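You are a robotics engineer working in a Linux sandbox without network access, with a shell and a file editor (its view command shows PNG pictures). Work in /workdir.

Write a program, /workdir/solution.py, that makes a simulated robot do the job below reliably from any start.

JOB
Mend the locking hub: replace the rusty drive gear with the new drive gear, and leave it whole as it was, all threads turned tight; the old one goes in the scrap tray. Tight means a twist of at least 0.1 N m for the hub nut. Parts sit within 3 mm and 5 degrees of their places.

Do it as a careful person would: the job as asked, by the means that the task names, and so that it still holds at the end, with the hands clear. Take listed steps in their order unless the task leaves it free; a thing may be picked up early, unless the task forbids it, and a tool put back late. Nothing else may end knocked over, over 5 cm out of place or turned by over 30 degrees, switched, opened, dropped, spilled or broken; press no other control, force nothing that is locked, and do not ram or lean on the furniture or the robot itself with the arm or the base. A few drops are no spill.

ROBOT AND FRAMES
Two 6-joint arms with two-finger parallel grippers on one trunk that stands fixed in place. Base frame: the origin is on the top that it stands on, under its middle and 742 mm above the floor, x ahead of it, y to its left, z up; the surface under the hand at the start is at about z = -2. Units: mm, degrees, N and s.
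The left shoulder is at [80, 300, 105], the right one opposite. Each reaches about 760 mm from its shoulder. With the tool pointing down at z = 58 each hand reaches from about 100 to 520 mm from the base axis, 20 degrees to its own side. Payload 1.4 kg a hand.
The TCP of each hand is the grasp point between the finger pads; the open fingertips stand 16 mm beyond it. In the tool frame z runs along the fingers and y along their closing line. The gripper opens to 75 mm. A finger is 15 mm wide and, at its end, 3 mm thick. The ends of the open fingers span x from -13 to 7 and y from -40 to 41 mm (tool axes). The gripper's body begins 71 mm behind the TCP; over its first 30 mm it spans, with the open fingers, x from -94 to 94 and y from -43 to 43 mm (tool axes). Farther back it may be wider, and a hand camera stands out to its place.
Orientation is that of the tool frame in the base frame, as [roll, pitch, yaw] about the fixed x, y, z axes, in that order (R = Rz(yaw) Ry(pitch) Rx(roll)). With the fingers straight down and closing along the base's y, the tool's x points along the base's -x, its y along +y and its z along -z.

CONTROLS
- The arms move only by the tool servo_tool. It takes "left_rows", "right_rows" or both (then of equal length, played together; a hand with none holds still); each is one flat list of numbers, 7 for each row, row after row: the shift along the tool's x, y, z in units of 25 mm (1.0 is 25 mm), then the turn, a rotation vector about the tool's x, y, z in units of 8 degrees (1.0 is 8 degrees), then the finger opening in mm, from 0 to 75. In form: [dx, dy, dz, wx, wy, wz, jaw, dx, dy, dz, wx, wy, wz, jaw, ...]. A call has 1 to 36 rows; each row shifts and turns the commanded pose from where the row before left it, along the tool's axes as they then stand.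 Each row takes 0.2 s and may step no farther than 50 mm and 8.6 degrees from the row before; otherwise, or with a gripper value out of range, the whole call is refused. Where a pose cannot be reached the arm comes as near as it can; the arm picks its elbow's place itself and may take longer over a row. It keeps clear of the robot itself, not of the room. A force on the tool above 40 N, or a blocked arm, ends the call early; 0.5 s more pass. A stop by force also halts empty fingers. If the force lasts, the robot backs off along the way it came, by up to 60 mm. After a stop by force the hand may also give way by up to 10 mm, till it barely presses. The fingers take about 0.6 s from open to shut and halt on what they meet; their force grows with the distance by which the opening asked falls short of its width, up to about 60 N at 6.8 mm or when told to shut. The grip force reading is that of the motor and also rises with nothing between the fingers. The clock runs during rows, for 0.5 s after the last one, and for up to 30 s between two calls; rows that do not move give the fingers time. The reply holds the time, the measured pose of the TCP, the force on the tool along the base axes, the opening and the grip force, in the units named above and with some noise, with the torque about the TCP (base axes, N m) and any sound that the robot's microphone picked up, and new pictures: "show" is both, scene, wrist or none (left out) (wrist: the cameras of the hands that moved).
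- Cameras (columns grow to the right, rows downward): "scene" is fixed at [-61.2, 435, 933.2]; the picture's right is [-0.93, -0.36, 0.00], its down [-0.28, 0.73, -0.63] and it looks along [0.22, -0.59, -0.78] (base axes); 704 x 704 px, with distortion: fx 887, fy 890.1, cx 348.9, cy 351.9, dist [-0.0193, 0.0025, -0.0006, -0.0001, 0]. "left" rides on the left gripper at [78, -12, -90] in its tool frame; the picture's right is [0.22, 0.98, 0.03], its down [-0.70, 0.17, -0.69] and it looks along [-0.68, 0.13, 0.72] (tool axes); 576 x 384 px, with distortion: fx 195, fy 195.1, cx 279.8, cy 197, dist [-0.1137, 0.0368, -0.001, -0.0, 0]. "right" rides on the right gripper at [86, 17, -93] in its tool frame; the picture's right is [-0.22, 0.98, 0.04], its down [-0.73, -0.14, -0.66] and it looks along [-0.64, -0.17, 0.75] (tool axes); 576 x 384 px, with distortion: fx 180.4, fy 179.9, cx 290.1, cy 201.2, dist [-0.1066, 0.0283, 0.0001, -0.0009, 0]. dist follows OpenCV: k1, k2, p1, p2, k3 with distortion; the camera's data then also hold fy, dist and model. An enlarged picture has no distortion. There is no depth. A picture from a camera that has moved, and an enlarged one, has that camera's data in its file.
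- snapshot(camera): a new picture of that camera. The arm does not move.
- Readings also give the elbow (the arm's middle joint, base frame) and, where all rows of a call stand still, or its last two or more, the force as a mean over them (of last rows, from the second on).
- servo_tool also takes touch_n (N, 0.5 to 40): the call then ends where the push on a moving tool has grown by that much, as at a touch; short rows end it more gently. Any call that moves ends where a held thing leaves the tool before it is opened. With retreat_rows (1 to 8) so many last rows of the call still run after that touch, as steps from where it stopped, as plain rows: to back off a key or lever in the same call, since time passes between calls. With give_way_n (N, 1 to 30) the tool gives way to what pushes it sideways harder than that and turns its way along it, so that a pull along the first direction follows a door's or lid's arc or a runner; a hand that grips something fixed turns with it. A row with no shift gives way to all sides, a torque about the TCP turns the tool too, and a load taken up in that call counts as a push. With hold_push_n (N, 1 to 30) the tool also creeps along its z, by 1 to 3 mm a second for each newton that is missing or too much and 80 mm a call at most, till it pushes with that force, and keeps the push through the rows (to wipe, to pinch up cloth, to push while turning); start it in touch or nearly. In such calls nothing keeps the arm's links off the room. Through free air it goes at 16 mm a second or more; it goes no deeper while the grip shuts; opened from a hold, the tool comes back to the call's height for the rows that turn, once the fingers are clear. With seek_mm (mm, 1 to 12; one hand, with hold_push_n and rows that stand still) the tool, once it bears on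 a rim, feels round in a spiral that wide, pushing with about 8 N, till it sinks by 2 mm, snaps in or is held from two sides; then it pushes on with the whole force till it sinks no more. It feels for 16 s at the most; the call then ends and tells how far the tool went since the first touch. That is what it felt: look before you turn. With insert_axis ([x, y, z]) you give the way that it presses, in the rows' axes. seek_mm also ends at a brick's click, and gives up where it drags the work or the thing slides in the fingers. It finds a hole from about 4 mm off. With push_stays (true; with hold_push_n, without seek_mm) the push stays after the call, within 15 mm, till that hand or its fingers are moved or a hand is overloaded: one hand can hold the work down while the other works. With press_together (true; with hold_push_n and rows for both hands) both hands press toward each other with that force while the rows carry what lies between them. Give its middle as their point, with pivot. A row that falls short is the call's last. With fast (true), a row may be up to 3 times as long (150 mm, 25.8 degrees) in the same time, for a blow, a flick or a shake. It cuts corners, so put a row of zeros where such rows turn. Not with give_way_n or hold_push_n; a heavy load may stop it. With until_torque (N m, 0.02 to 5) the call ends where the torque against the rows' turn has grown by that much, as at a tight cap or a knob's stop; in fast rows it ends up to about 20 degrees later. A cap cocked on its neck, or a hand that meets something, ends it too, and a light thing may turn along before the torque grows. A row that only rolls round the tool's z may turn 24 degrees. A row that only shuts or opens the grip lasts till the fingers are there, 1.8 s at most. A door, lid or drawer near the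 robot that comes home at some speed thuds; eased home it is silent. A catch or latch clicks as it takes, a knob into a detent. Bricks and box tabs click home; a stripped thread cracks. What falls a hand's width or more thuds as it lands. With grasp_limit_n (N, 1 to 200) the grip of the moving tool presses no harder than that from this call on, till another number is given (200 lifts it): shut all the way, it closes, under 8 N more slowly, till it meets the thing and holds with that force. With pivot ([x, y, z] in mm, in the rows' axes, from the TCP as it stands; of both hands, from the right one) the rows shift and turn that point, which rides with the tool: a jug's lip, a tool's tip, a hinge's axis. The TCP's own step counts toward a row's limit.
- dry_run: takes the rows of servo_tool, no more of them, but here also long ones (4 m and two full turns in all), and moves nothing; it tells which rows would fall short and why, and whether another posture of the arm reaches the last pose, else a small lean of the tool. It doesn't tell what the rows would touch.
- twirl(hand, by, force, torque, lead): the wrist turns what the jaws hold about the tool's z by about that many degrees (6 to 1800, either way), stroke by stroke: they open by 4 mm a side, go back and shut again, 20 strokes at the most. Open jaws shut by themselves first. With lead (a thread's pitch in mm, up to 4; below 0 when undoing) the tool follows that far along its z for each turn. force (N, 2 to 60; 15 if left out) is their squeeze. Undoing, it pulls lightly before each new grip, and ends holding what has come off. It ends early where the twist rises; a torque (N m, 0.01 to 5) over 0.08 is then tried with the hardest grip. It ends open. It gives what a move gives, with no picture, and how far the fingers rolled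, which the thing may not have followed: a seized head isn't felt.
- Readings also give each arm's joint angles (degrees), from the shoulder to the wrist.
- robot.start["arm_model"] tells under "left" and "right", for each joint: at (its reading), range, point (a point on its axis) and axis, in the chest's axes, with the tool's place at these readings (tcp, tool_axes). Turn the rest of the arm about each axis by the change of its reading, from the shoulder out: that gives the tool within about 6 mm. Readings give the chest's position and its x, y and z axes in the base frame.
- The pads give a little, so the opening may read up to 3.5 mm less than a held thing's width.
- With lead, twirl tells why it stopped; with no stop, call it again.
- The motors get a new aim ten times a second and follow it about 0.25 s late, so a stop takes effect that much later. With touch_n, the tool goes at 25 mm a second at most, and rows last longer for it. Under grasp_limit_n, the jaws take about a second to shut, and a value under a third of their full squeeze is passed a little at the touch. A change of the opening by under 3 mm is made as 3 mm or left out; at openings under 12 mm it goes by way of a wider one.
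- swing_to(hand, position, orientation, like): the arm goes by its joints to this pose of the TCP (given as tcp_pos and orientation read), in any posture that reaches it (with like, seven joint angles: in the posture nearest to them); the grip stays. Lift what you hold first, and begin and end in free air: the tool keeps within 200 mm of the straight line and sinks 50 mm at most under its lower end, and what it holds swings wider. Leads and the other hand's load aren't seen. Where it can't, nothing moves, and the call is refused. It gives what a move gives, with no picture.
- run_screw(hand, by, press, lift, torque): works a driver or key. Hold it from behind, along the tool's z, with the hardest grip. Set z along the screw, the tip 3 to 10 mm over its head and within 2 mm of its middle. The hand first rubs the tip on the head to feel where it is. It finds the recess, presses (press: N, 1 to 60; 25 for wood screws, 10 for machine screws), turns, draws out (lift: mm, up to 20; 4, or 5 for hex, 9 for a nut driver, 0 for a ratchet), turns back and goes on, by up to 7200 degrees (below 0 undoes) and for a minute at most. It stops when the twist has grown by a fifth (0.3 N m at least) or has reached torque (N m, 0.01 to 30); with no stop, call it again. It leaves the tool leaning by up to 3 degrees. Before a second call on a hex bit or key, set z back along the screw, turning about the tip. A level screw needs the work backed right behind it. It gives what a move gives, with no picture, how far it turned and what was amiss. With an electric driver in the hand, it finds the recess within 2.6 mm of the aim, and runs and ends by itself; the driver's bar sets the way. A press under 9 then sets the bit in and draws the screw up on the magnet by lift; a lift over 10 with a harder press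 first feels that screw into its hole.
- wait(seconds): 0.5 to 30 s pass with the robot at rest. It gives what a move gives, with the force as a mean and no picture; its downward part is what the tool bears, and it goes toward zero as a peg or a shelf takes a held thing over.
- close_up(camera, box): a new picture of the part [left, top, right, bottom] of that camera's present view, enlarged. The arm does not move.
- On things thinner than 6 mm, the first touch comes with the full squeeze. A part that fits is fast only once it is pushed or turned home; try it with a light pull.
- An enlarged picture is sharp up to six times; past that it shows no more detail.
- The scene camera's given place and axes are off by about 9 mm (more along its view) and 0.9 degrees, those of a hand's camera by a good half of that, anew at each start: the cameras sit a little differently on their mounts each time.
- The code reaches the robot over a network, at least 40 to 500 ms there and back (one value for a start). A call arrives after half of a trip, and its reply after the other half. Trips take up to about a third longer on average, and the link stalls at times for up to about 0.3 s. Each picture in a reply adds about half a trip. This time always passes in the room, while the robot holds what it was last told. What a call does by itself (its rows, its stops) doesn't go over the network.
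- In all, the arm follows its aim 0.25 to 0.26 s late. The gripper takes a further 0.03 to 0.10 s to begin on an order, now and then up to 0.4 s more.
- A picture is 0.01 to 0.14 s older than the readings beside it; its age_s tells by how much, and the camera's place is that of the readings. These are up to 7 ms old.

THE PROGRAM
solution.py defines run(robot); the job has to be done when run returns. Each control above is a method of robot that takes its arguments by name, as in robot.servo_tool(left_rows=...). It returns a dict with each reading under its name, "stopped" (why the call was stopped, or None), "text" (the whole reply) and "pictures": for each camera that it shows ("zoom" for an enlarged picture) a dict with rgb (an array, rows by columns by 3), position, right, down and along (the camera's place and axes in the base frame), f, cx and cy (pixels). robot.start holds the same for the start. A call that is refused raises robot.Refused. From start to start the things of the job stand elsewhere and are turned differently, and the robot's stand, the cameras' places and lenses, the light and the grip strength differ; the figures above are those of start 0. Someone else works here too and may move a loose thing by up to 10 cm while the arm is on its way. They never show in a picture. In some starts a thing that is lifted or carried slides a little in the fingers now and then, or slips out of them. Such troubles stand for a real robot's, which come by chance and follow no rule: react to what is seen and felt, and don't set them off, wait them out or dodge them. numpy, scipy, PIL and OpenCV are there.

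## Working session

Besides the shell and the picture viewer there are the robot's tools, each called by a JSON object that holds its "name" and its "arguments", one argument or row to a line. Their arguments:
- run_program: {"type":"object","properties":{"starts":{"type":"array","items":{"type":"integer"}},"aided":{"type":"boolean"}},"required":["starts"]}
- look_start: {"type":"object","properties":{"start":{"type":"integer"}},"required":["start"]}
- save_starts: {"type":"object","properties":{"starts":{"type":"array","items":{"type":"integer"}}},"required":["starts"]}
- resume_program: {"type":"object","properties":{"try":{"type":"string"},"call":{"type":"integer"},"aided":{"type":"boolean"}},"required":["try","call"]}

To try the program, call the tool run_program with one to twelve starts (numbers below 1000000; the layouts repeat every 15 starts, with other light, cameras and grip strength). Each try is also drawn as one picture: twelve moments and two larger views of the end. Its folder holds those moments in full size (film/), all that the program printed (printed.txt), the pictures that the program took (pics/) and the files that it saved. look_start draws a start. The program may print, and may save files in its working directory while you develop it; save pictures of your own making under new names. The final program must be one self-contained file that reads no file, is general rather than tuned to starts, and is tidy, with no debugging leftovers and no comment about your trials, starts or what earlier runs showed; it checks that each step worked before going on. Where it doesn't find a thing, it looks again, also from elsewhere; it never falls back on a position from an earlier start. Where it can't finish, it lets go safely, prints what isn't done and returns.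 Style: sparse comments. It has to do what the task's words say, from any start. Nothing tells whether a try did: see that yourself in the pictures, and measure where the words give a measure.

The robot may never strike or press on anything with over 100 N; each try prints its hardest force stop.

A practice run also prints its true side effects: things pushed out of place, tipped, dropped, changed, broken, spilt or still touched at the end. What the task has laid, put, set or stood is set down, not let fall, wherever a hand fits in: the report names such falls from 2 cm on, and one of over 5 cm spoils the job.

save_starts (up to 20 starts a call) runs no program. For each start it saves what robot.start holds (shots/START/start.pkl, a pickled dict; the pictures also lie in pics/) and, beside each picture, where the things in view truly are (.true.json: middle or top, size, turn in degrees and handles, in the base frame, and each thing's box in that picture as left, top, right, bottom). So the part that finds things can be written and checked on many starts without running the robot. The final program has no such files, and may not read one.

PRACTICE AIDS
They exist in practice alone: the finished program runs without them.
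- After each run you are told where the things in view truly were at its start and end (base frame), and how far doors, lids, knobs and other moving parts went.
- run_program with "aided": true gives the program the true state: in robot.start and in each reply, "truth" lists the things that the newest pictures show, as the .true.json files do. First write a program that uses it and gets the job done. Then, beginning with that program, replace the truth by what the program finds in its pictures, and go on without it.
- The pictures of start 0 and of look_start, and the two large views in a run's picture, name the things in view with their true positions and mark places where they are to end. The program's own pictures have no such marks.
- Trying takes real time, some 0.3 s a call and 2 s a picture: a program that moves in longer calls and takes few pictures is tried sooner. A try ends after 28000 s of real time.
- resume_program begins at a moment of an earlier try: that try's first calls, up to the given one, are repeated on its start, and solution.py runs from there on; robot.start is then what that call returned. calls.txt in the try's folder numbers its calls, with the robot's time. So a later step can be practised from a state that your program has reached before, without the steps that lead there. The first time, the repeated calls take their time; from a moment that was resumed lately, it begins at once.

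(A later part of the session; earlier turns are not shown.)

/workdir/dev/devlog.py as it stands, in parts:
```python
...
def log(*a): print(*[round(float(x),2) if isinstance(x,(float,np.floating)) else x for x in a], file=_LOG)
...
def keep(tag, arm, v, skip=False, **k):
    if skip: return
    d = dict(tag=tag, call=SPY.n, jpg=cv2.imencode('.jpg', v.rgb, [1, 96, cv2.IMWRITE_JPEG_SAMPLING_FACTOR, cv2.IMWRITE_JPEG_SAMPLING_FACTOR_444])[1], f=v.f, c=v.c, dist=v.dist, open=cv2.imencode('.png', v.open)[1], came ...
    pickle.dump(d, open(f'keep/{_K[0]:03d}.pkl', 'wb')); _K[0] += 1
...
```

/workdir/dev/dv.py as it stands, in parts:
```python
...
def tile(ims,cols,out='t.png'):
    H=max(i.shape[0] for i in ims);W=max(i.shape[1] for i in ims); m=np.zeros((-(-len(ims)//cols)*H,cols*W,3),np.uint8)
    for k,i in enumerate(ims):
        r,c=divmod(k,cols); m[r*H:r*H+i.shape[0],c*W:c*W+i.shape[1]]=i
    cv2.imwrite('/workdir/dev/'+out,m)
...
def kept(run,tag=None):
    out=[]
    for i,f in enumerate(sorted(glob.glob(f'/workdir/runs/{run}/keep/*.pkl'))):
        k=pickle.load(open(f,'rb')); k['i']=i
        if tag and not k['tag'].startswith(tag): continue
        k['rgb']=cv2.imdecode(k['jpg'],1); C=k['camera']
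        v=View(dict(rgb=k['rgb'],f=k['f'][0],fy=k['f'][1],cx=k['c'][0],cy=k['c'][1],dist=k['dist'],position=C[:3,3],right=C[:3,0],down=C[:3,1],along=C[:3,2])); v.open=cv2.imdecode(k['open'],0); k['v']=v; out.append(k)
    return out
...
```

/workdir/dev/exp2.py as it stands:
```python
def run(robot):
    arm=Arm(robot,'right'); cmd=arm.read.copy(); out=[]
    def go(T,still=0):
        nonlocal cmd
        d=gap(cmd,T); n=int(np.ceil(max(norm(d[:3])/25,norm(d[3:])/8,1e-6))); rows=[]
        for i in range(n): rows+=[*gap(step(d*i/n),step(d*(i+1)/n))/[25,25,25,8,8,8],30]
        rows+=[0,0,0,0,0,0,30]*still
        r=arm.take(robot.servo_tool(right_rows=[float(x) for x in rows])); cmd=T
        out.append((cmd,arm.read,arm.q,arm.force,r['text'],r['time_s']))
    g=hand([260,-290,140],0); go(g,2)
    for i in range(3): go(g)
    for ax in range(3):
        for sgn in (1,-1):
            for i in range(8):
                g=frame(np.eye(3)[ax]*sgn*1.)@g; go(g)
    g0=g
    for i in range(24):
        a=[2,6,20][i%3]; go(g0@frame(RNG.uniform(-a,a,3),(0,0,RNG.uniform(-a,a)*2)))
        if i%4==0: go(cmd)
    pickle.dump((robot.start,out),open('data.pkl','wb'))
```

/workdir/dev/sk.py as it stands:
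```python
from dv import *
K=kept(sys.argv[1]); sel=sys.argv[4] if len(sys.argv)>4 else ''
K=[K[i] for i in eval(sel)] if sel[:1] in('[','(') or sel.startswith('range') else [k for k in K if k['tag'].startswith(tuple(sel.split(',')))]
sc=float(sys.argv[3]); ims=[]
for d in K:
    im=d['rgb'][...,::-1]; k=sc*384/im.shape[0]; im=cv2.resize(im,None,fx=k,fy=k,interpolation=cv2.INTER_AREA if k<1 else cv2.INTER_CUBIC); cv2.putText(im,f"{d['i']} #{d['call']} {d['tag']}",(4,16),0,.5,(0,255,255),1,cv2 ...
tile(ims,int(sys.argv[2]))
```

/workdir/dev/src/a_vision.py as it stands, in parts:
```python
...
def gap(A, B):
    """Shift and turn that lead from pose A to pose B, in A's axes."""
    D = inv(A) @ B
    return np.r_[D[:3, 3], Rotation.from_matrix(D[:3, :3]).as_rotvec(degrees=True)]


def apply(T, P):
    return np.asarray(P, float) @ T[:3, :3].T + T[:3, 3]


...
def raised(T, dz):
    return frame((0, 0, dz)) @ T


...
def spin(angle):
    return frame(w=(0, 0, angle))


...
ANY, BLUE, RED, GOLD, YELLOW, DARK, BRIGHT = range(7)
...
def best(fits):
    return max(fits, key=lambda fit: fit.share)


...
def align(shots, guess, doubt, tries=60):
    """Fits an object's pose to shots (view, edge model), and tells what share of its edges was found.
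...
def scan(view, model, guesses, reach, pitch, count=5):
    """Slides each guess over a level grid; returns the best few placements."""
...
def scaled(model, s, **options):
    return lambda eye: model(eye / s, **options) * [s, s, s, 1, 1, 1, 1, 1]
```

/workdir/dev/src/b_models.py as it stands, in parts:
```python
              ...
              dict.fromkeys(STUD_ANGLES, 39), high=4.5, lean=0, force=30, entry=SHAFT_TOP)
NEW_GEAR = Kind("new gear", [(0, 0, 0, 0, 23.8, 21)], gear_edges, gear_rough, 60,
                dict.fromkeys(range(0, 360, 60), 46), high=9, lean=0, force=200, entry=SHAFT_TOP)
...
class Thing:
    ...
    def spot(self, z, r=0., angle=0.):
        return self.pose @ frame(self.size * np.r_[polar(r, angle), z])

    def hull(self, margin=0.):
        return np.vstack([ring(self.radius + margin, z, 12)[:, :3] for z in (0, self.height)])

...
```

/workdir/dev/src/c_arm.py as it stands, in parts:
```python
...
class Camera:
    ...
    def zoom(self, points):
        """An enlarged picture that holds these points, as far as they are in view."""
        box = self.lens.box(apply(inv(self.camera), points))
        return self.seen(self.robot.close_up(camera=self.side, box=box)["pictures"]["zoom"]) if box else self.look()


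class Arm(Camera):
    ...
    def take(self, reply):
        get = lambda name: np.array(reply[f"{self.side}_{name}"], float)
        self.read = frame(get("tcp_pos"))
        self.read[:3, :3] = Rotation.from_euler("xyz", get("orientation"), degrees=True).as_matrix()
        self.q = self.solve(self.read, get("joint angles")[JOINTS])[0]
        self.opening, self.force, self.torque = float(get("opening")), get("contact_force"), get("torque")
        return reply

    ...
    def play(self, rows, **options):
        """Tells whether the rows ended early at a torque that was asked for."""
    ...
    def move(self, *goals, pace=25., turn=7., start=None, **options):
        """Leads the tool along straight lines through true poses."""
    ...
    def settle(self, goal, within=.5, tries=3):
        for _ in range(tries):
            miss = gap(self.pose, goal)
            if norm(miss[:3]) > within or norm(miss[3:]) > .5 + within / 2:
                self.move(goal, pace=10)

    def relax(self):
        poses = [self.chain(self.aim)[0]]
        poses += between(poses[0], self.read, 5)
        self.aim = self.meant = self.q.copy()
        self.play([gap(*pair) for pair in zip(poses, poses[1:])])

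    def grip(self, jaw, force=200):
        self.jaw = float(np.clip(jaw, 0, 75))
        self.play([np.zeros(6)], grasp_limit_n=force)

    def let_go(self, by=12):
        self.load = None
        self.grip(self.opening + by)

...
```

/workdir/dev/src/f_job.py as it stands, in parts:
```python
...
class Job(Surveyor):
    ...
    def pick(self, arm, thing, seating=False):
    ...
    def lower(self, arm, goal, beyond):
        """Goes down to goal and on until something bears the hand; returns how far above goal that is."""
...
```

View /workdir/dev/t.png

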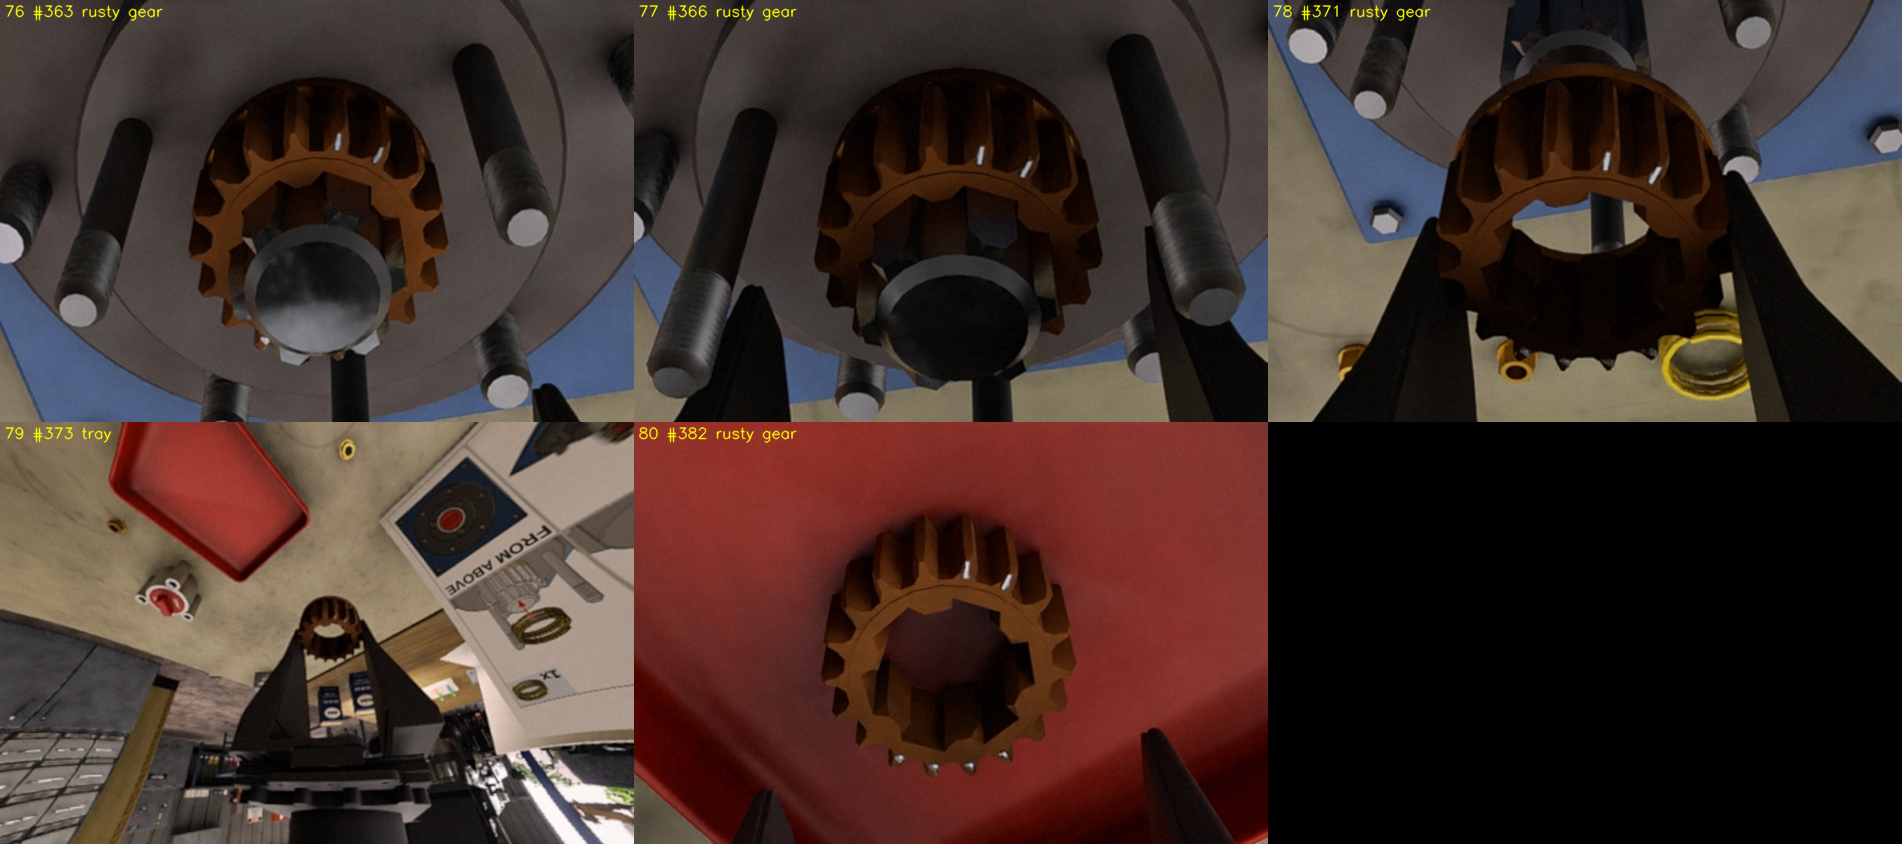

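```bash
cd /workdir/dev; python3 - <<'E'
from dv import *
ims=[]
for r in ('016_start3','016_start10','016_start2'):
    K=kept(r,'rusty')
    for d in K[1:3]+kept(r,'new gear')[-1:]:
        im=np.ascontiguousarray(d['rgb'][...,::-1]); cv2.putText(im,f"{r} {d['i']} #{d['call']} {d['tag']} {d['share']:.2f}",(4,16),0,.5,(0,255,255),1,cv2.LINE_AA); ims.append(im)
tile(ims,3)
E
grep -h "heard" ../runs/01[4-6]*/log.txt | cut -c1-30,110-200
```

```text
   #374 se r 9  t=747 p=256.7,!!  heard: thud
   #169 se l 23  t=376 p=240.1 !! stopped in row 21 (left hand): the held thing left the tool; the commanded pose is now 
```

View /workdir/dev/t.png

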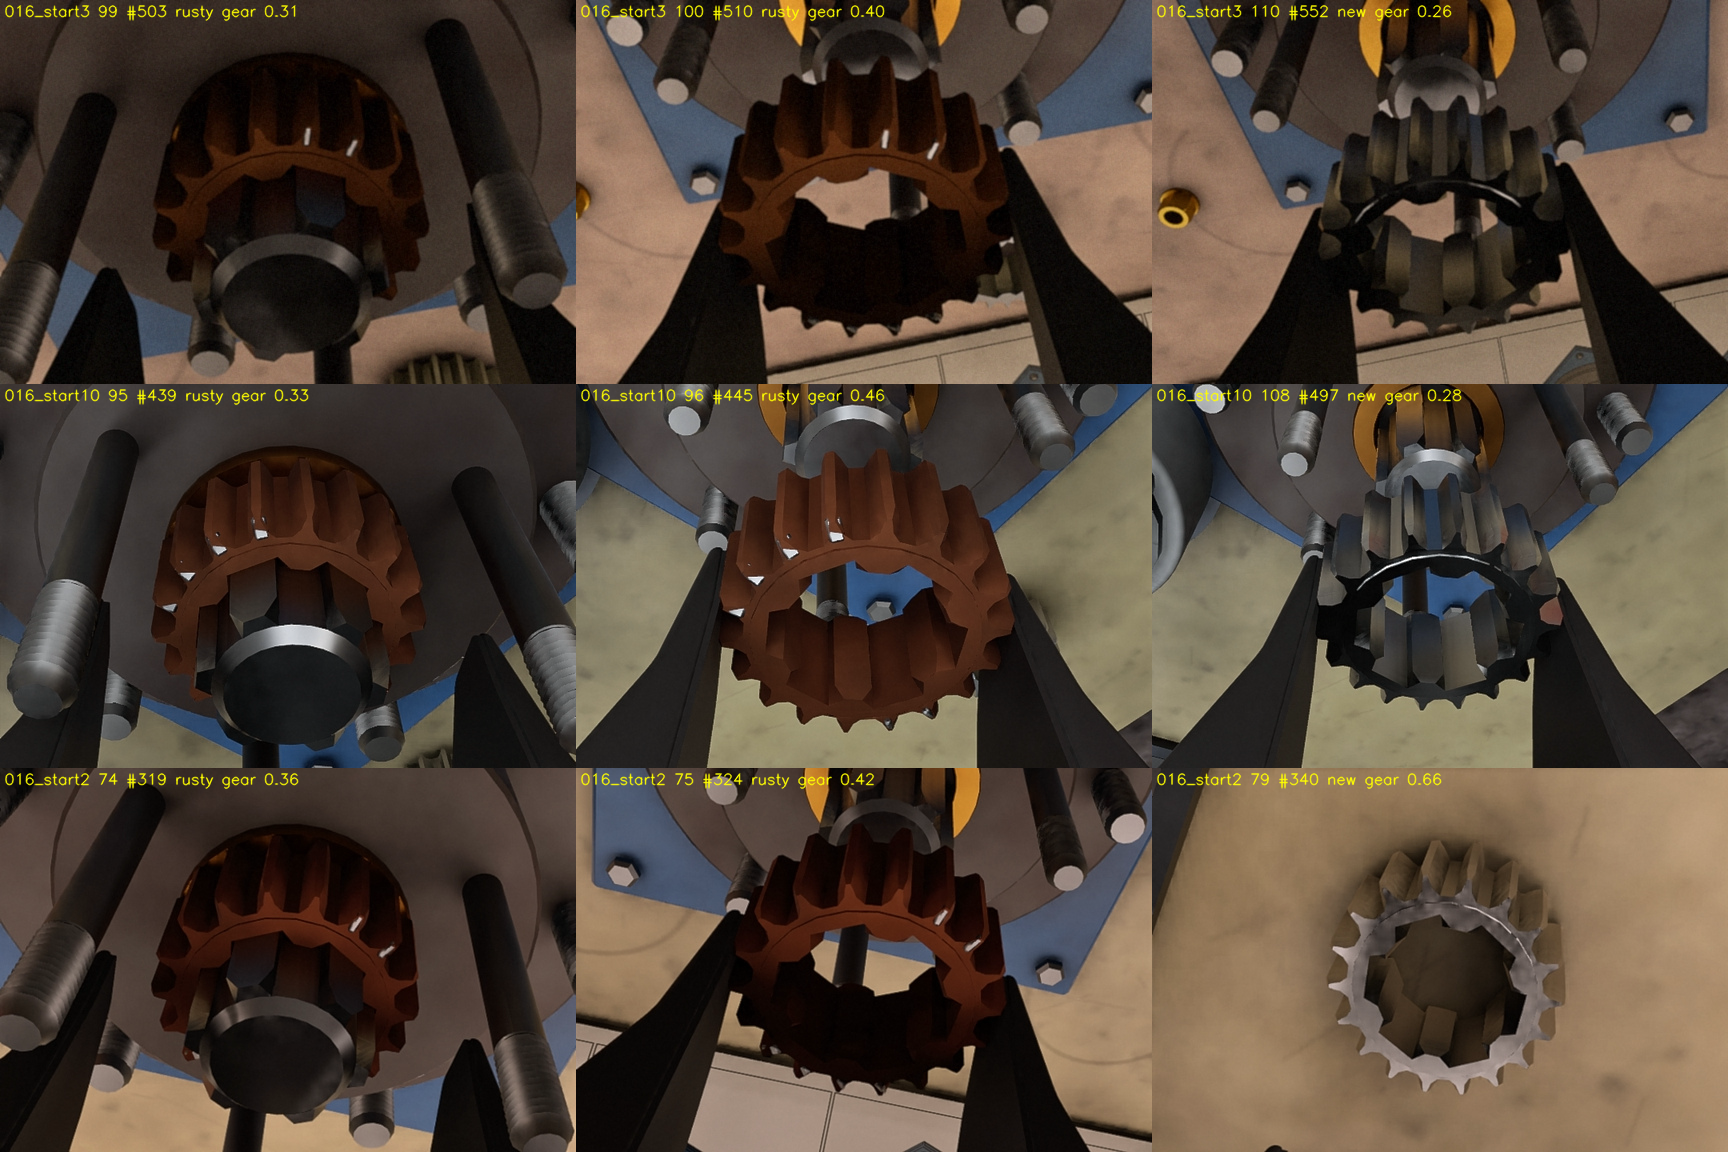

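```bash
cd /workdir/dev; grep -l "held thing left" ../runs/01[4-6]*/log.txt; grep -A22 "held thing left" ../runs/016_start10/log.txt | grep -v '^ ' | cut -c1-160; cat > x_wash.py <<'E'
def wz(job):
    v=job.arm.zoom(apply(job.hub.spot(53), job.old.hull(8)))
    keep('wash',job.arm,v,hub=job.hub.pose,s=job.hub.size)
    log('W',SPY.last['time_s'],[(t['name'],t.get('centre'),t.get('tilt')) for t in SPY.truth if 'washer' in t['name'] and 'rest' not in t['name'] or 'rusty' in t['name']])
def extra(job):
    arm=job.arm
    def lift(arm,thing,tool):
        arm.load, arm.hold, arm.width = thing, inv(tool) @ thing.pose, arm.opening
        wz(job)
        arm.move(raised(tool,14),pace=3)
        for i in range(12):
            wz(job); arm.take(SPY.wait(seconds=1 if i<8 else 8))
        for amp in (3,6,10):
            arm.play([np.r_[0,0,a*amp,0,0,0] for a in (1,-1,1,-1,1,-1,0)],fast=True); wz(job)
    job.lift=lift
    job.pick(arm,job.old)
E
./mk "('016_start0',7)" 7 x_wash.py
```

```text
../runs/016_start2/log.txt
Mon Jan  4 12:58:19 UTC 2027
```

{"name": "resume_program", "arguments": {
  "try": "016_start0",
  "call": 359,
  "aided": true
}}

```text
start 0: the program ran to its end; ended at 796 s after 42 calls; force stops 0; side effects: lh worn is still touched; picture: runs/017_start0/film.png
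truly, at the start (base frame, mm): new drive gear middle [131.0, -8.0, 8.0], turned -134.0 degrees; hub cap middle [184.0, -167.0, 83.0], turned -95.0 degrees; hub nut middle [211.0, -169.0, 106.0], turned -41.0 degrees; hub nut middle [161.0, -134.0, 105.0], turned -137.0 degrees; hub nut middle [156.0, -195.0, 105.0], turned -49.0 degrees; scrap top [239.0, -418.0, 2.0], turned -100.0 degrees; brake cleaner can middle [576.0, 336.0, 91.0], turned -70.0 degrees; leaflet middle [492.0, -107.0, 128.0], turned -90.0 degrees; scrap tray middle [239.0, -418.0, 13.0], turned -100.0 degrees; washer rest middle [306.0, -22.0, 10.0], turned -119.0 degrees; oxygen sensor box middle [787.0, 283.0, 27.0], turned 107.0 degrees
truly, at the end (base frame, mm): bronze washer middle [176.0, -166.0, 52.0], turned -95.0 degrees; new drive gear middle [131.0, -8.0, 8.0], turned -134.0 degrees; return spring middle [342.0, -161.0, 6.0], turned 16.0 degrees; hub cap middle [224.0, -576.0, 30.0], turned 122.0 degrees; hub nut middle [329.0, -232.0, 3.0], turned -96.0 degrees; hub nut middle [148.0, -528.0, 3.0], turned 81.0 degrees; rusty drive gear middle [176.0, -166.0, 79.0], turned -65.0 degrees; scrap top [239.0, -418.0, 2.0], turned -100.0 degrees; washer rest middle [306.0, -22.0, 10.0], turned -119.0 degrees; scrap tray middle [239.0, -418.0, 13.0], turned -100.0 degrees; leaflet middle [492.0, -107.0, 128.0], turned -90.0 degrees; brake cleaner can middle [576.0, 336.0, 91.0], turned -70.0 degrees
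```

```bash
cd /workdir/dev; grep '^W\|heard' ../runs/017_start0/log.txt | cut -c1-220;  grep -B3 -A32 "held thing left" ../runs/016_start2/log.txt | grep -v '^ ' | cut -c1-160; grep "held thing left" ../runs/016_start2/log.txt
```

```text
W 734.6 [('bronze washer', [176.0, -166.0, 52.0], 0), ('rusty drive gear', [176.0, -166.0, 64.0], 0)]
W 736.8 [('bronze washer', [176.0, -166.0, 57.0], 11), ('rusty drive gear', [176.0, -166.0, 72.0], 0)]
W 738.7 [('bronze washer', [176.0, -166.0, 57.0], 12), ('rusty drive gear', [176.0, -166.0, 72.0], 0)]
W 740.7 [('bronze washer', [176.0, -166.0, 52.0], 0), ('rusty drive gear', [176.0, -166.0, 76.0], 0)]
W 742.6 [('bronze washer', [176.0, -166.0, 52.0], 0), ('rusty drive gear', [176.0, -166.0, 76.0], 0)]
W 744.6 [('bronze washer', [176.0, -166.0, 52.0], 0), ('rusty drive gear', [176.0, -166.0, 76.0], 0)]
W 746.6 [('bronze washer', [176.0, -166.0, 52.0], 0), ('rusty drive gear', [176.0, -166.0, 76.0], 0)]
W 748.6 [('bronze washer', [176.0, -166.0, 52.0], 0), ('rusty drive gear', [176.0, -166.0, 76.0], 0)]
W 750.5 [('bronze washer', [176.0, -166.0, 52.0], 0), ('rusty drive gear', [176.0, -166.0, 76.0], 0)]
W 752.5 [('bronze washer', [176.0, -166.0, 52.0], 0), ('rusty drive gear', [176.0, -166.0, 76.0], 0)]
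W 761.5 [('bronze washer', [176.0, -166.0, 52.0], 0), ('rusty drive gear', [176.0, -166.0, 76.0], 0)]
W 770.5 [('bronze washer', [176.0, -166.0, 52.0], 0), ('rusty drive gear', [176.0, -166.0, 76.0], 0)]
W 779.4 [('bronze washer', [176.0, -166.0, 52.0], 0), ('rusty drive gear', [176.0, -166.0, 76.0], 0)]
W 790.5 [('bronze washer', [176.0, -166.0, 52.0], 0), ('rusty drive gear', [176.0, -166.0, 79.0], 0)]
W 792.9 [('bronze washer', [176.0, -166.0, 52.0], 0), ('rusty drive gear', [176.0, -166.0, 79.0], 0)]
W 795.2 [('bronze washer', [176.0, -166.0, 52.0], 0), ('rusty drive gear', [176.0, -166.0, 79.0], 0)]
inspect nut left 0.49 [-0.25 -0.4  -0.47  0.43 -0.46 -0.66]
TROUBLE the nut slipped out of the fingers 24 ['remove', 'park', 'travel', 'go', 'follow', 'play']
inspect nut left 0.11 [-16.88  -3.97   0.47   0.1    0.07   5.47]
inspect nut scene 0.59 [  0.1   -1.62   0.85  -0.33   0.13 -19.72]
inspect nut left 0.82 [-6.69  7.45 -0.32  1.19  0.98 -0.24]
inspect nut left 0.61 [-1.17  0.21  0.34 -0.07  0.6   0.56]
picked nut 12.8 12.99
inspect nut left 0.5 [ 1.47  1.49  0.23 -0.34 -2.37  0.65]
park nut [248. 468.] 0
lowered -0.08
inspect nut left 0.75 [-1.32  0.32  0.62  1.24  1.39 -0.63]
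=== step 4 begins after call 198 cpu 28
   #169 se l 23  t=376 p=240.1,462.1,66.3 o=-178.2,-3.0,-133.6 F=-0.3,1.4,0.5 T=-0.02,0.02,-0.03 j=0.0 g=12.9 !! stopped in row 21 (left hand): the held thing left the tool; the commanded pose is now the measured one heard: thud stopped in row 21 (left hand): the held thing left the tool; the commanded pose is now the measured one
```

```bash
cd /workdir/dev; grep -A8 '^picked' ../runs/017_start0/log.txt | cut -c1-170; python3 sk.py 017_start0 3 1 "[2,3,4,5,6,15]"; sed -i 's/arm.move(raised(tool,14),pace=3)/arm.move(raised(tool,16),pace=6)/; s/for i in range(12)/for i in range(11)/' x_wash.py; ./mk "('016_start0',7)" 7 x_wash.py
```

```text
picked rusty gear 43.3 43.87
W 734.6 [('bronze washer', [176.0, -166.0, 52.0], 0), ('rusty drive gear', [176.0, -166.0, 64.0], 0)]
   #371 se r 6  t=737 p=176.0,-168.7,85.5 o=-179.8,-2.8,177.5 F=-0.8,-1.2,-7.8 T=0.1,-0.01,0.04 j=43.3 g=59.9
W 736.8 [('bronze washer', [176.0, -166.0, 57.0], 11), ('rusty drive gear', [176.0, -166.0, 72.0], 0)]
   #373 wa r 0 second=1 t=739 p=176.0,-168.7,85.7 o=-179.8,-2.8,177.5 F=-0.8,-0.4,-5.8 T=0.15,-0.03,0.01 j=43.3 g=59.5
W 738.7 [('bronze washer', [176.0, -166.0, 57.0], 12), ('rusty drive gear', [176.0, -166.0, 72.0], 0)]
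   #375 wa r 0 second=1 t=741 p=176.3,-168.7,88.8 o=-179.7,-2.9,177.4 F=-0.7,0.0,-3.4 T=0.06,0.0,0.02 j=43.3 g=59.5
W 740.7 [('bronze washer', [176.0, -166.0, 52.0], 0), ('rusty drive gear', [176.0, -166.0, 76.0], 0)]
   #377 wa r 0 second=1 t=743 p=176.3,-168.7,88.8 o=-179.7,-2.9,177.4 F=-0.4,-0.1,-2.5 T=0.03,0.0,0.03 j=43.3 g=60.2
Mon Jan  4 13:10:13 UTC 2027
```

View /workdir/dev/t.png

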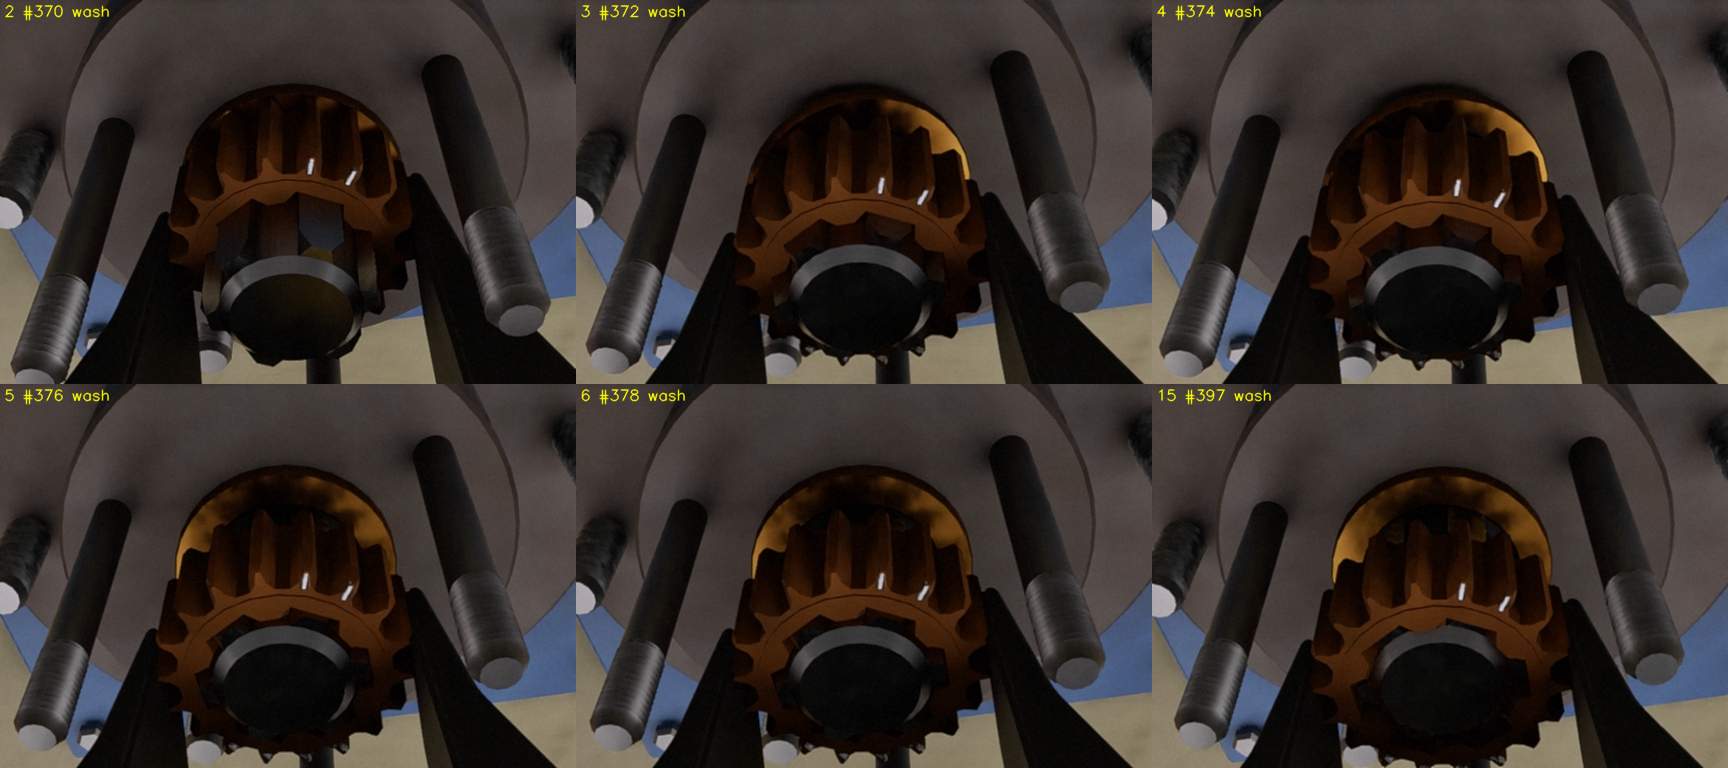

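{"name": "resume_program", "arguments": {
  "try": "016_start0",
  "call": 359,
  "aided": true
}}

```text
start 0: the program ran to its end; ended at 786 s after 40 calls; force stops 0; side effects: lh worn is still touched; picture: runs/018_start0/film.png
truly, at the start (base frame, mm): new drive gear middle [131.0, -8.0, 8.0], turned -134.0 degrees; hub cap middle [184.0, -167.0, 83.0], turned -95.0 degrees; hub nut middle [211.0, -169.0, 106.0], turned -41.0 degrees; hub nut middle [161.0, -134.0, 105.0], turned -137.0 degrees; hub nut middle [156.0, -195.0, 105.0], turned -49.0 degrees; scrap top [239.0, -418.0, 2.0], turned -100.0 degrees; brake cleaner can middle [576.0, 336.0, 91.0], turned -70.0 degrees; leaflet middle [492.0, -107.0, 128.0], turned -90.0 degrees; scrap tray middle [239.0, -418.0, 13.0], turned -100.0 degrees; washer rest middle [306.0, -22.0, 10.0], turned -119.0 degrees; oxygen sensor box middle [787.0, 283.0, 27.0], turned 107.0 degrees
truly, at the end (base frame, mm): bronze washer middle [176.0, -166.0, 52.0], turned -94.0 degrees; new drive gear middle [131.0, -8.0, 8.0], turned -134.0 degrees; return spring middle [342.0, -161.0, 6.0], turned 16.0 degrees; hub cap middle [224.0, -576.0, 30.0], turned 122.0 degrees; hub nut middle [329.0, -232.0, 3.0], turned -96.0 degrees; hub nut middle [148.0, -528.0, 3.0], turned 81.0 degrees; rusty drive gear middle [176.0, -166.0, 80.0], turned -65.0 degrees; scrap top [239.0, -418.0, 2.0], turned -100.0 degrees; washer rest middle [306.0, -22.0, 10.0], turned -119.0 degrees; scrap tray middle [239.0, -418.0, 13.0], turned -100.0 degrees; leaflet middle [492.0, -107.0, 128.0], turned -90.0 degrees; brake cleaner can cap middle [576.0, 336.0, 179.0], turned -70.0 degrees; brake cleaner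 can middle [576.0, 336.0, 91.0], turned -70.0 degrees
```

```bash
cd /workdir/dev; grep '^W\|heard' ../runs/018_start0/log.txt | cut -c1-220; grep -A8 '^picked' ../runs/018_start0/log.txt | cut -c1-170
```

```text
W 734.7 [('bronze washer', [176.0, -166.0, 52.0], 0), ('rusty drive gear', [176.0, -166.0, 64.0], 0)]
W 736.5 [('bronze washer', [176.0, -166.0, 68.0], 0), ('rusty drive gear', [176.0, -166.0, 80.0], 1)]
W 738.5 [('bronze washer', [176.0, -166.0, 68.0], 0), ('rusty drive gear', [176.0, -166.0, 80.0], 1)]
W 740.5 [('bronze washer', [176.0, -166.0, 68.0], 0), ('rusty drive gear', [176.0, -166.0, 80.0], 1)]
W 742.4 [('bronze washer', [176.0, -166.0, 68.0], 0), ('rusty drive gear', [176.0, -166.0, 80.0], 1)]
W 744.4 [('bronze washer', [176.0, -166.0, 65.0], 8), ('rusty drive gear', [176.0, -166.0, 80.0], 1)]
W 746.4 [('bronze washer', [176.0, -166.0, 65.0], 8), ('rusty drive gear', [176.0, -166.0, 80.0], 1)]
W 748.3 [('bronze washer', [176.0, -166.0, 65.0], 8), ('rusty drive gear', [176.0, -166.0, 80.0], 1)]
W 750.3 [('bronze washer', [176.0, -166.0, 65.0], 8), ('rusty drive gear', [176.0, -166.0, 80.0], 1)]
W 752.3 [('bronze washer', [176.0, -166.0, 65.0], 8), ('rusty drive gear', [176.0, -166.0, 80.0], 1)]
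W 761.2 [('bronze washer', [176.0, -166.0, 52.0], 0), ('rusty drive gear', [176.0, -166.0, 80.0], 1)]
W 770.2 [('bronze washer', [176.0, -166.0, 52.0], 0), ('rusty drive gear', [176.0, -166.0, 80.0], 1)]
W 781.3 [('bronze washer', [176.0, -166.0, 52.0], 0), ('rusty drive gear', [176.0, -166.0, 80.0], 0)]
W 783.6 [('bronze washer', [176.0, -166.0, 52.0], 0), ('rusty drive gear', [176.0, -166.0, 80.0], 0)]
W 786.0 [('bronze washer', [176.0, -166.0, 52.0], 0), ('rusty drive gear', [176.0, -166.0, 80.0], 0)]
picked rusty gear 43.3 43.87
W 734.7 [('bronze washer', [176.0, -166.0, 52.0], 0), ('rusty drive gear', [176.0, -166.0, 64.0], 0)]
   #371 se r 4  t=736 p=176.7,-167.6,92.7 o=-179.7,-2.5,178.0 F=-0.4,-0.4,-2.2 T=-0.01,0.0,0.01 j=43.3 g=59.9
W 736.5 [('bronze washer', [176.0, -166.0, 68.0], 0), ('rusty drive gear', [176.0, -166.0, 80.0], 1)]
   #373 wa r 0 second=1 t=738 p=176.8,-167.6,92.7 o=-179.7,-2.5,178.0 F=0.2,-0.6,-1.9 T=-0.03,0.01,0.04 j=43.3 g=60.0
W 738.5 [('bronze washer', [176.0, -166.0, 68.0], 0), ('rusty drive gear', [176.0, -166.0, 80.0], 1)]
   #375 wa r 0 second=1 t=740 p=176.8,-167.6,92.7 o=-179.7,-2.5,178.0 F=0.0,-1.1,-1.9 T=0.03,0.02,0.01 j=43.3 g=59.7
W 740.5 [('bronze washer', [176.0, -166.0, 68.0], 0), ('rusty drive gear', [176.0, -166.0, 80.0], 1)]
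   #377 wa r 0 second=1 t=742 p=176.8,-167.6,92.7 o=-179.7,-2.5,178.0 F=-1.0,0.1,-2.0 T=0.03,-0.03,0.0 j=43.3 g=60.3
```

```bash
cd /workdir/dev; python3 - <<'E'
s=open('x_wash.py').read()
a=s.index('        for i in range(11)'); b=s.index('    job.lift=lift')
s=s[:a]+'''        for i in range(3):
            wz(job); arm.take(SPY.wait(seconds=3 if i==0 else 10)); wz(job)
            job.lower(arm,tool,3); arm.relax(); wz(job)
            arm.move(raised(tool,16),pace=6)
        wz(job)
'''+s[b:]
open('x_wash.py','w').write(s)
E
./mk "('016_start0',7)" 7 x_wash.py
cat > g1.py <<'E'
from dv import *
ims=[]
for r in ('016_start0','016_start3','016_start10','016_start2'):
    for k in kept(r,'new gear'):
        v=k['v']; out=[]
        for tone in (BLUE,ANY,DARK):
            m=scaled(gear_edges,k['s'],tone=tone)
            g=[k['guess']]+[h.pose for h in scan(v,m,[k['guess']@spin(a) for a in range(-30,31,5)],10,1)]
            f=best(align([(v,m)],p,(1,1,2,.7,.7,3),40) for p in g); out.append((round(f.share,2),gap(k['fit'],f.pose).round(1)))
        print(r,k['i'],int(v.f[0]),round(k['share'],2),*[f'{a} {b[[0,1,2,5]]}' for a,b in out],sep=' | ')
E
python3 g1.py
```

```text
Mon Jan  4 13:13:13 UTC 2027
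016_start0 | 21 | 8331 | 0.41 | 0.42 [ 0.  -0.  -0.1 -0. ] | 0.49 [-0.1  0.1  0.3 -0.3] | 0.09 [  6.8   0.3   4.  -10.9]
016_start0 | 81 | 724 | 0.63 | 0.64 [ 0.  0. -0. -0.] | 0.74 [0. 0. 0. 0.] | 0.12 [ 8.   0.8 -4.4 21. ]
016_start0 | 82 | 825 | 0.47 | 0.48 [-0.  0. -0.  0.] | 0.57 [-0.1 -0.2  0.6  0. ] | 0.31 [ 0.1  0.  -0.3 -0.1]
016_start0 | 83 | 819 | 0.36 | 0.37 [-0. -0.  0. -0.] | 0.54 [-0.  -0.   0.   0.1] | 0.49 [ 0.2  0.1 -0.9  0.1]
016_start0 | 84 | 819 | 0.24 | 0.25 [-0.  -0.1  0.1 -0.1] | 0.5 [-0.1 -0.1  0.1 -0.1] | 0.48 [ 0.2  0.  -0.9 -0.1]
016_start0 | 85 | 688 | 0.25 | 0.27 [-0.1 -0.   0.1  0. ] | 0.54 [ 0.2  0.2 -1.   0.1] | 0.52 [ 0.2  0.2 -0.9  0.1]
016_start0 | 86 | 819 | 0.25 | 0.26 [-0.  -0.   0.  -0.1] | 0.51 [-0.  -0.   0.  -0.1] | 0.48 [-0.  -0.1  0.  -0.1]
016_start0 | 87 | 688 | 0.24 | 0.24 [ 0.  -0.  -0.  -0.1] | 0.55 [ 0.1 -0.1 -0.8  0.1] | 0.53 [ 0.1  0.1 -0.9  0.1]
016_start0 | 88 | 819 | 0.25 | 0.26 [-0.  -0.1  0.1 -0. ] | 0.5 [-0.1 -0.1  0.1 -0.1] | 0.47 [ 0.2  0.1 -1.  -0. ]
016_start0 | 89 | 688 | 0.23 | 0.24 [-0.1 -0.1  0.1  0. ] | 0.55 [-0.  -0.1  0.1  0.1] | 0.52 [ 0.2  0.2 -1.   0.2]
016_start3 | 21 | 6221 | 0.37 | 0.37 [-0.1 -0.3 -0.3 -0.1] | 0.45 [ 0.3 -0.9 -1.4  0. ] | 0.1 [  2.5  -7.2   2.6 -11.1]
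016_start3 | 23 | 624 | 0.29 | 0.3 [0. 0. 0. 0.] | 0.53 [ 0.   0.1  0.1 -0. ] | 0.15 [ -8.4  -4.2  -2.2 -22.8]
016_start3 | 24 | 6215 | 0.17 | 0.18 [ 0.1 -0.1 -0.2  0. ] | 0.23 [ 0.2 -0.2 -0.4  0. ] | 0.07 [  1.1  -6.7   1.2 -17.7]
016_start3 | 25 | 611 | 0.64 | 0.65 [ 0.  -0.   0.1  0. ] | 0.71 [ 0.1  0.1  0.3 -0. ] | 0.12 [  1.9   1.    3.3 -20.5]
016_start3 | 26 | 616 | 0.32 | 0.32 [ 0.  0.  0. -0.] | 0.54 [-0.2 -0.2 -0.   0. ] | 0.17 [ 0.4  0.5  0.1 -0.3]
016_start3 | 27 | 785 | 0.15 | 0.16 [-0.   0.2  0.2 -0.1] | 0.46 [-0.3 -0.9 -0.7 -0.2] | 0.16 [-0.2 -0.5 -0.4 -0.2]
016_start3 | 28 | 839 | 0.1 | 0.11 [ 0.1  0.2  0.1 -0.2] | 0.41 [-0.  -0.2 -0.6 -0.2] | 0.19 [-0.  -0.3 -0.7 -0.1]
016_start3 | 29 | 735 | 0.11 | 0.11 [ 3.6  0.9  1.1 40.5] | 0.41 [ 8.1 -0.5  3.9 20.8] | 0.18 [ 7.8  0.2  4.3 22. ]
016_start3 | 31 | 720 | 0.32 | 0.33 [-0.1  0.2  0.1  0. ] | 0.54 [0.2 0.4 0.6 0.1] | 0.13 [  3.7   5.2  -0.2 -12.3]
016_start3 | 103 | 697 | 0.51 | 0.5 [-0.  -0.   0.1  0. ] | 0.57 [-0.  -0.1  0.2  0.1] | 0.22 [ 0.1  0.  -0.5 -0.1]
016_start3 | 104 | 814 | 0.37 | 0.36 [-0. -0.  0.  0.] | 0.49 [ 0.1  0.1 -0.1  0. ] | 0.35 [ 0.   0.1 -0.2 -0. ]
016_start3 | 105 | 778 | 0.24 | 0.23 [-0.1 -0.1  0.1  0.1] | 0.49 [-0.2 -0.3  0.3  0.2] | 0.43 [-0.1 -0.2  0.2  0.2]
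016_start3 | 106 | 669 | 0.25 | 0.23 [ 0.2  0.4 -1.2  0.1] | 0.52 [-0.1 -0.2  0.2 -0. ] | 0.47 [ 0.  -0.1  0.  -0.1]
016_start3 | 107 | 778 | 0.23 | 0.22 [ 0.2  0.  -0.1 -0.2] | 0.46 [ 0.5  0.3 -1.2 -0.2] | 0.42 [ 0.4  0.1 -1.  -0.2]
016_start3 | 108 | 669 | 0.26 | 0.26 [ 0.1 -0.  -0.1 -0.1] | 0.49 [ 0.  -0.1  0.  -0.1] | 0.46 [ 0.3  0.3 -1.2  0. ]
016_start3 | 109 | 778 | 0.25 | 0.23 [ 0.1  0.  -0.1 -0.1] | 0.5 [ 0.  -0.2  0.1 -0.1] | 0.41 [ 0.4  0.3 -1.2 -0.1]
016_start3 | 110 | 669 | 0.26 | 0.25 [-0.  -0.  -0.1  0. ] | 0.51 [-0.1 -0.3  0.2 -0. ] | 0.45 [ 0.1 -0.2 -0.8 -0. ]
016_start10 | 21 | 10437 | 0.21 | 0.24 [ 0.5 -0.7 -0.4 -0.3] | 0.37 [-0.2 -1.4 -0.7 -0.4] | 0.13 [ 6.7  1.   0.2 10.8]
016_start10 | 22 | 754 | 0.56 | 0.57 [ 0. -0. -0.  0.] | 0.7 [ 0.1 -0.   0.   0. ] | 0.11 [ -4.3   6.8   3.  -11.6]
016_start10 | 99 | 681 | 0.53 | 0.53 [-0.1  0.   0.1  0. ] | 0.61 [-0.3 -0.1  0.8 -0. ] | 0.28 [ 0.1 -0.  -0.2 19.9]
016_start10 | 100 | 746 | 0.46 | 0.46 [ 0.1  0.  -0.1 -0. ] | 0.53 [ 0.1  0.  -0.   0. ] | 0.4 [ 0.1  0.  -0.1 -0. ]
016_start10 | 101 | 724 | 0.36 | 0.37 [-0.  0.  0. -0.] | 0.51 [-0.2 -0.   0.9 -0.1] | 0.43 [-0.2 -0.   0.9  0. ]
016_start10 | 102 | 717 | 0.3 | 0.31 [-0. -0.  0.  0.] | 0.54 [-0.1 -0.   0.1  0. ] | 0.47 [-0.2 -0.   0.2  0. ]
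016_start10 | 103 | 717 | 0.23 | 0.24 [ 0.1  0.  -0.1  0. ] | 0.5 [-0.3 -0.   1.1 -0.1] | 0.42 [0. 0. 0. 0.]
016_start10 | 104 | 609 | 0.24 | 0.25 [-0.1 -0.   0.1 -0. ] | 0.51 [-0.  0.  0. -0.] | 0.45 [-0.1 -0.   0.1 -0. ]
016_start10 | 105 | 717 | 0.28 | 0.3 [-0.1 -0.   0.  -0. ] | 0.54 [-0.1 -0.   0.1 -0. ] | 0.48 [-0.2 -0.   0.2 -0. ]
016_start10 | 106 | 609 | 0.28 | 0.29 [ 0.  0. -0.  0.] | 0.53 [-0.  0.  0. -0.] | 0.49 [-0.1 -0.   0.1 -0. ]
016_start10 | 107 | 717 | 0.29 | 0.3 [-0. -0.  0.  0.] | 0.54 [-0. -0. -0. -0.] | 0.47 [-0.1 -0.   0.1 -0. ]
016_start10 | 108 | 609 | 0.28 | 0.3 [-0.  0.  0.  0.] | 0.55 [-0.1  0.   0.1  0. ] | 0.5 [-0.1  0.   0.1  0. ]
016_start2 | 21 | 8931 | 0.32 | 0.32 [ 0.   0.1 -0.  -0. ] | 0.38 [ 0.2  0.5 -0.4  0. ] | 0.12 [  2.5  -5.4   0.  -12.6]
016_start2 | 78 | 642 | 0.7 | 0.7 [-0.  0.  0.  0.] | 0.73 [-0. -0.  0.  0.] | 0.14 [ 4.8 -6.2  1.9 10.4]
016_start2 | 79 | 797 | 0.66 | 0.66 [ 0.  -0.1 -0.1 -0. ] | 0.7 [ 0. -0.  0. -0.] | 0.11 [ 0.2 -0.6 -1.5  3.9]
```

{"name": "resume_program", "arguments": {
  "try": "016_start0",
  "call": 359,
  "aided": true
}}

```text
start 0: the program ran to its end; ended at 797 s after 50 calls; force stops 0; side effects: lh worn is still touched; picture: runs/019_start0/film.png
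truly, at the start (base frame, mm): new drive gear middle [131.0, -8.0, 8.0], turned -134.0 degrees; hub cap middle [184.0, -167.0, 83.0], turned -95.0 degrees; hub nut middle [211.0, -169.0, 106.0], turned -41.0 degrees; hub nut middle [161.0, -134.0, 105.0], turned -137.0 degrees; hub nut middle [156.0, -195.0, 105.0], turned -49.0 degrees; scrap top [239.0, -418.0, 2.0], turned -100.0 degrees; brake cleaner can middle [576.0, 336.0, 91.0], turned -70.0 degrees; leaflet middle [492.0, -107.0, 128.0], turned -90.0 degrees; scrap tray middle [239.0, -418.0, 13.0], turned -100.0 degrees; washer rest middle [306.0, -22.0, 10.0], turned -119.0 degrees; oxygen sensor box middle [787.0, 283.0, 27.0], turned 107.0 degrees
truly, at the end (base frame, mm): bronze washer middle [176.0, -166.0, 67.0], turned -95.0 degrees; new drive gear middle [131.0, -8.0, 8.0], turned -134.0 degrees; return spring middle [342.0, -161.0, 6.0], turned 16.0 degrees; hub cap middle [224.0, -576.0, 30.0], turned 122.0 degrees; hub nut middle [329.0, -232.0, 3.0], turned -96.0 degrees; hub nut middle [148.0, -528.0, 3.0], turned 81.0 degrees; rusty drive gear middle [176.0, -166.0, 81.0], turned -65.0 degrees; scrap top [239.0, -418.0, 2.0], turned -100.0 degrees; washer rest middle [306.0, -22.0, 10.0], turned -119.0 degrees; scrap tray middle [239.0, -418.0, 13.0], turned -100.0 degrees; leaflet middle [492.0, -107.0, 128.0], turned -90.0 degrees; brake cleaner can cap middle [576.0, 336.0, 179.0], turned -70.0 degrees; brake cleaner can middle [576.0, 336.0, 91.0], turned -70.0 degrees
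```

```bash
cd /workdir/dev; grep '^W\|heard\|^low' ../runs/019_start0/log.txt | cut -c1-220
```

```text
W 736.6 [('bronze washer', [176.0, -166.0, 52.0], 0), ('rusty drive gear', [176.0, -166.0, 64.0], 0)]
W 738.4 [('bronze washer', [176.0, -166.0, 52.0], 0), ('rusty drive gear', [176.0, -166.0, 82.0], 0)]
W 742.4 [('bronze washer', [176.0, -166.0, 52.0], 0), ('rusty drive gear', [176.0, -166.0, 82.0], 0)]
lowered -0.99
W 751.7 [('bronze washer', [176.0, -166.0, 52.0], 0), ('rusty drive gear', [176.0, -166.0, 64.0], 0)]
W 753.5 [('bronze washer', [176.0, -166.0, 68.0], 4), ('rusty drive gear', [176.0, -166.0, 81.0], 0)]
W 764.4 [('bronze washer', [176.0, -166.0, 68.0], 6), ('rusty drive gear', [176.0, -166.0, 81.0], 0)]
lowered -1.01
W 773.9 [('bronze washer', [176.0, -166.0, 52.0], 0), ('rusty drive gear', [176.0, -166.0, 64.0], 0)]
W 775.6 [('bronze washer', [176.0, -166.0, 67.0], 4), ('rusty drive gear', [176.0, -166.0, 80.0], 1)]
W 786.6 [('bronze washer', [176.0, -166.0, 66.0], 7), ('rusty drive gear', [176.0, -166.0, 80.0], 1)]
lowered -1.04
W 794.7 [('bronze washer', [176.0, -166.0, 52.0], 0), ('rusty drive gear', [176.0, -166.0, 64.0], 0)]
W 796.5 [('bronze washer', [176.0, -166.0, 67.0], 6), ('rusty drive gear', [176.0, -166.0, 81.0], 0)]
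```

```bash
cd /workdir/dev; python3 - <<'E'
s=open('x_wash.py').read()
a=s.index('        wz(job)\n        arm.move'); b=s.index('    job.lift=lift')
s=s[:a]+'''        for dz,force in ((6,200),(0,200),(0,15),(3,200)):
            log('W dz',dz,force)
            arm.let_go(10); t=raised(tool,dz); arm.settle(t,.5); arm.grip(0,force)
            for i in range(3):
                arm.move(raised(t,16),pace=6); wz(job)
                job.lower(arm,t,3); arm.relax()
'''+s[b:]
open('x_wash.py','w').write(s)
E
./mk "('016_start0',7)" 7 x_wash.py
```

```text
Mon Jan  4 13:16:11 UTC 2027
```

{"name": "resume_program", "arguments": {
  "try": "016_start0",
  "call": 359,
  "aided": true
}}

```text
start 0: the program ran to its end; ended at 868 s after 122 calls; force stops 0; side effects: lh worn is still touched; picture: runs/020_start0/film.png
truly, at the start (base frame, mm): new drive gear middle [131.0, -8.0, 8.0], turned -134.0 degrees; hub cap middle [184.0, -167.0, 83.0], turned -95.0 degrees; hub nut middle [211.0, -169.0, 106.0], turned -41.0 degrees; hub nut middle [161.0, -134.0, 105.0], turned -137.0 degrees; hub nut middle [156.0, -195.0, 105.0], turned -49.0 degrees; scrap top [239.0, -418.0, 2.0], turned -100.0 degrees; brake cleaner can middle [576.0, 336.0, 91.0], turned -70.0 degrees; leaflet middle [492.0, -107.0, 128.0], turned -90.0 degrees; scrap tray middle [239.0, -418.0, 13.0], turned -100.0 degrees; washer rest middle [306.0, -22.0, 10.0], turned -119.0 degrees; oxygen sensor box middle [787.0, 283.0, 27.0], turned 107.0 degrees
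truly, at the end (base frame, mm): bronze washer middle [176.0, -166.0, 52.0], turned -94.0 degrees; new drive gear middle [131.0, -8.0, 8.0], turned -134.0 degrees; return spring middle [342.0, -161.0, 6.0], turned 16.0 degrees; hub cap middle [224.0, -576.0, 30.0], turned 122.0 degrees; hub nut middle [329.0, -232.0, 3.0], turned -96.0 degrees; hub nut middle [148.0, -528.0, 3.0], turned 81.0 degrees; rusty drive gear middle [176.0, -166.0, 64.0], turned -64.0 degrees; scrap top [239.0, -418.0, 2.0], turned -100.0 degrees; washer rest middle [306.0, -22.0, 10.0], turned -119.0 degrees; scrap tray middle [239.0, -418.0, 13.0], turned -100.0 degrees; leaflet middle [492.0, -107.0, 128.0], turned -90.0 degrees; brake cleaner can cap middle [576.0, 336.0, 179.0], turned -70.0 degrees; brake cleaner can middle [576.0, 336.0, 91.0], turned -70.0 degrees
```

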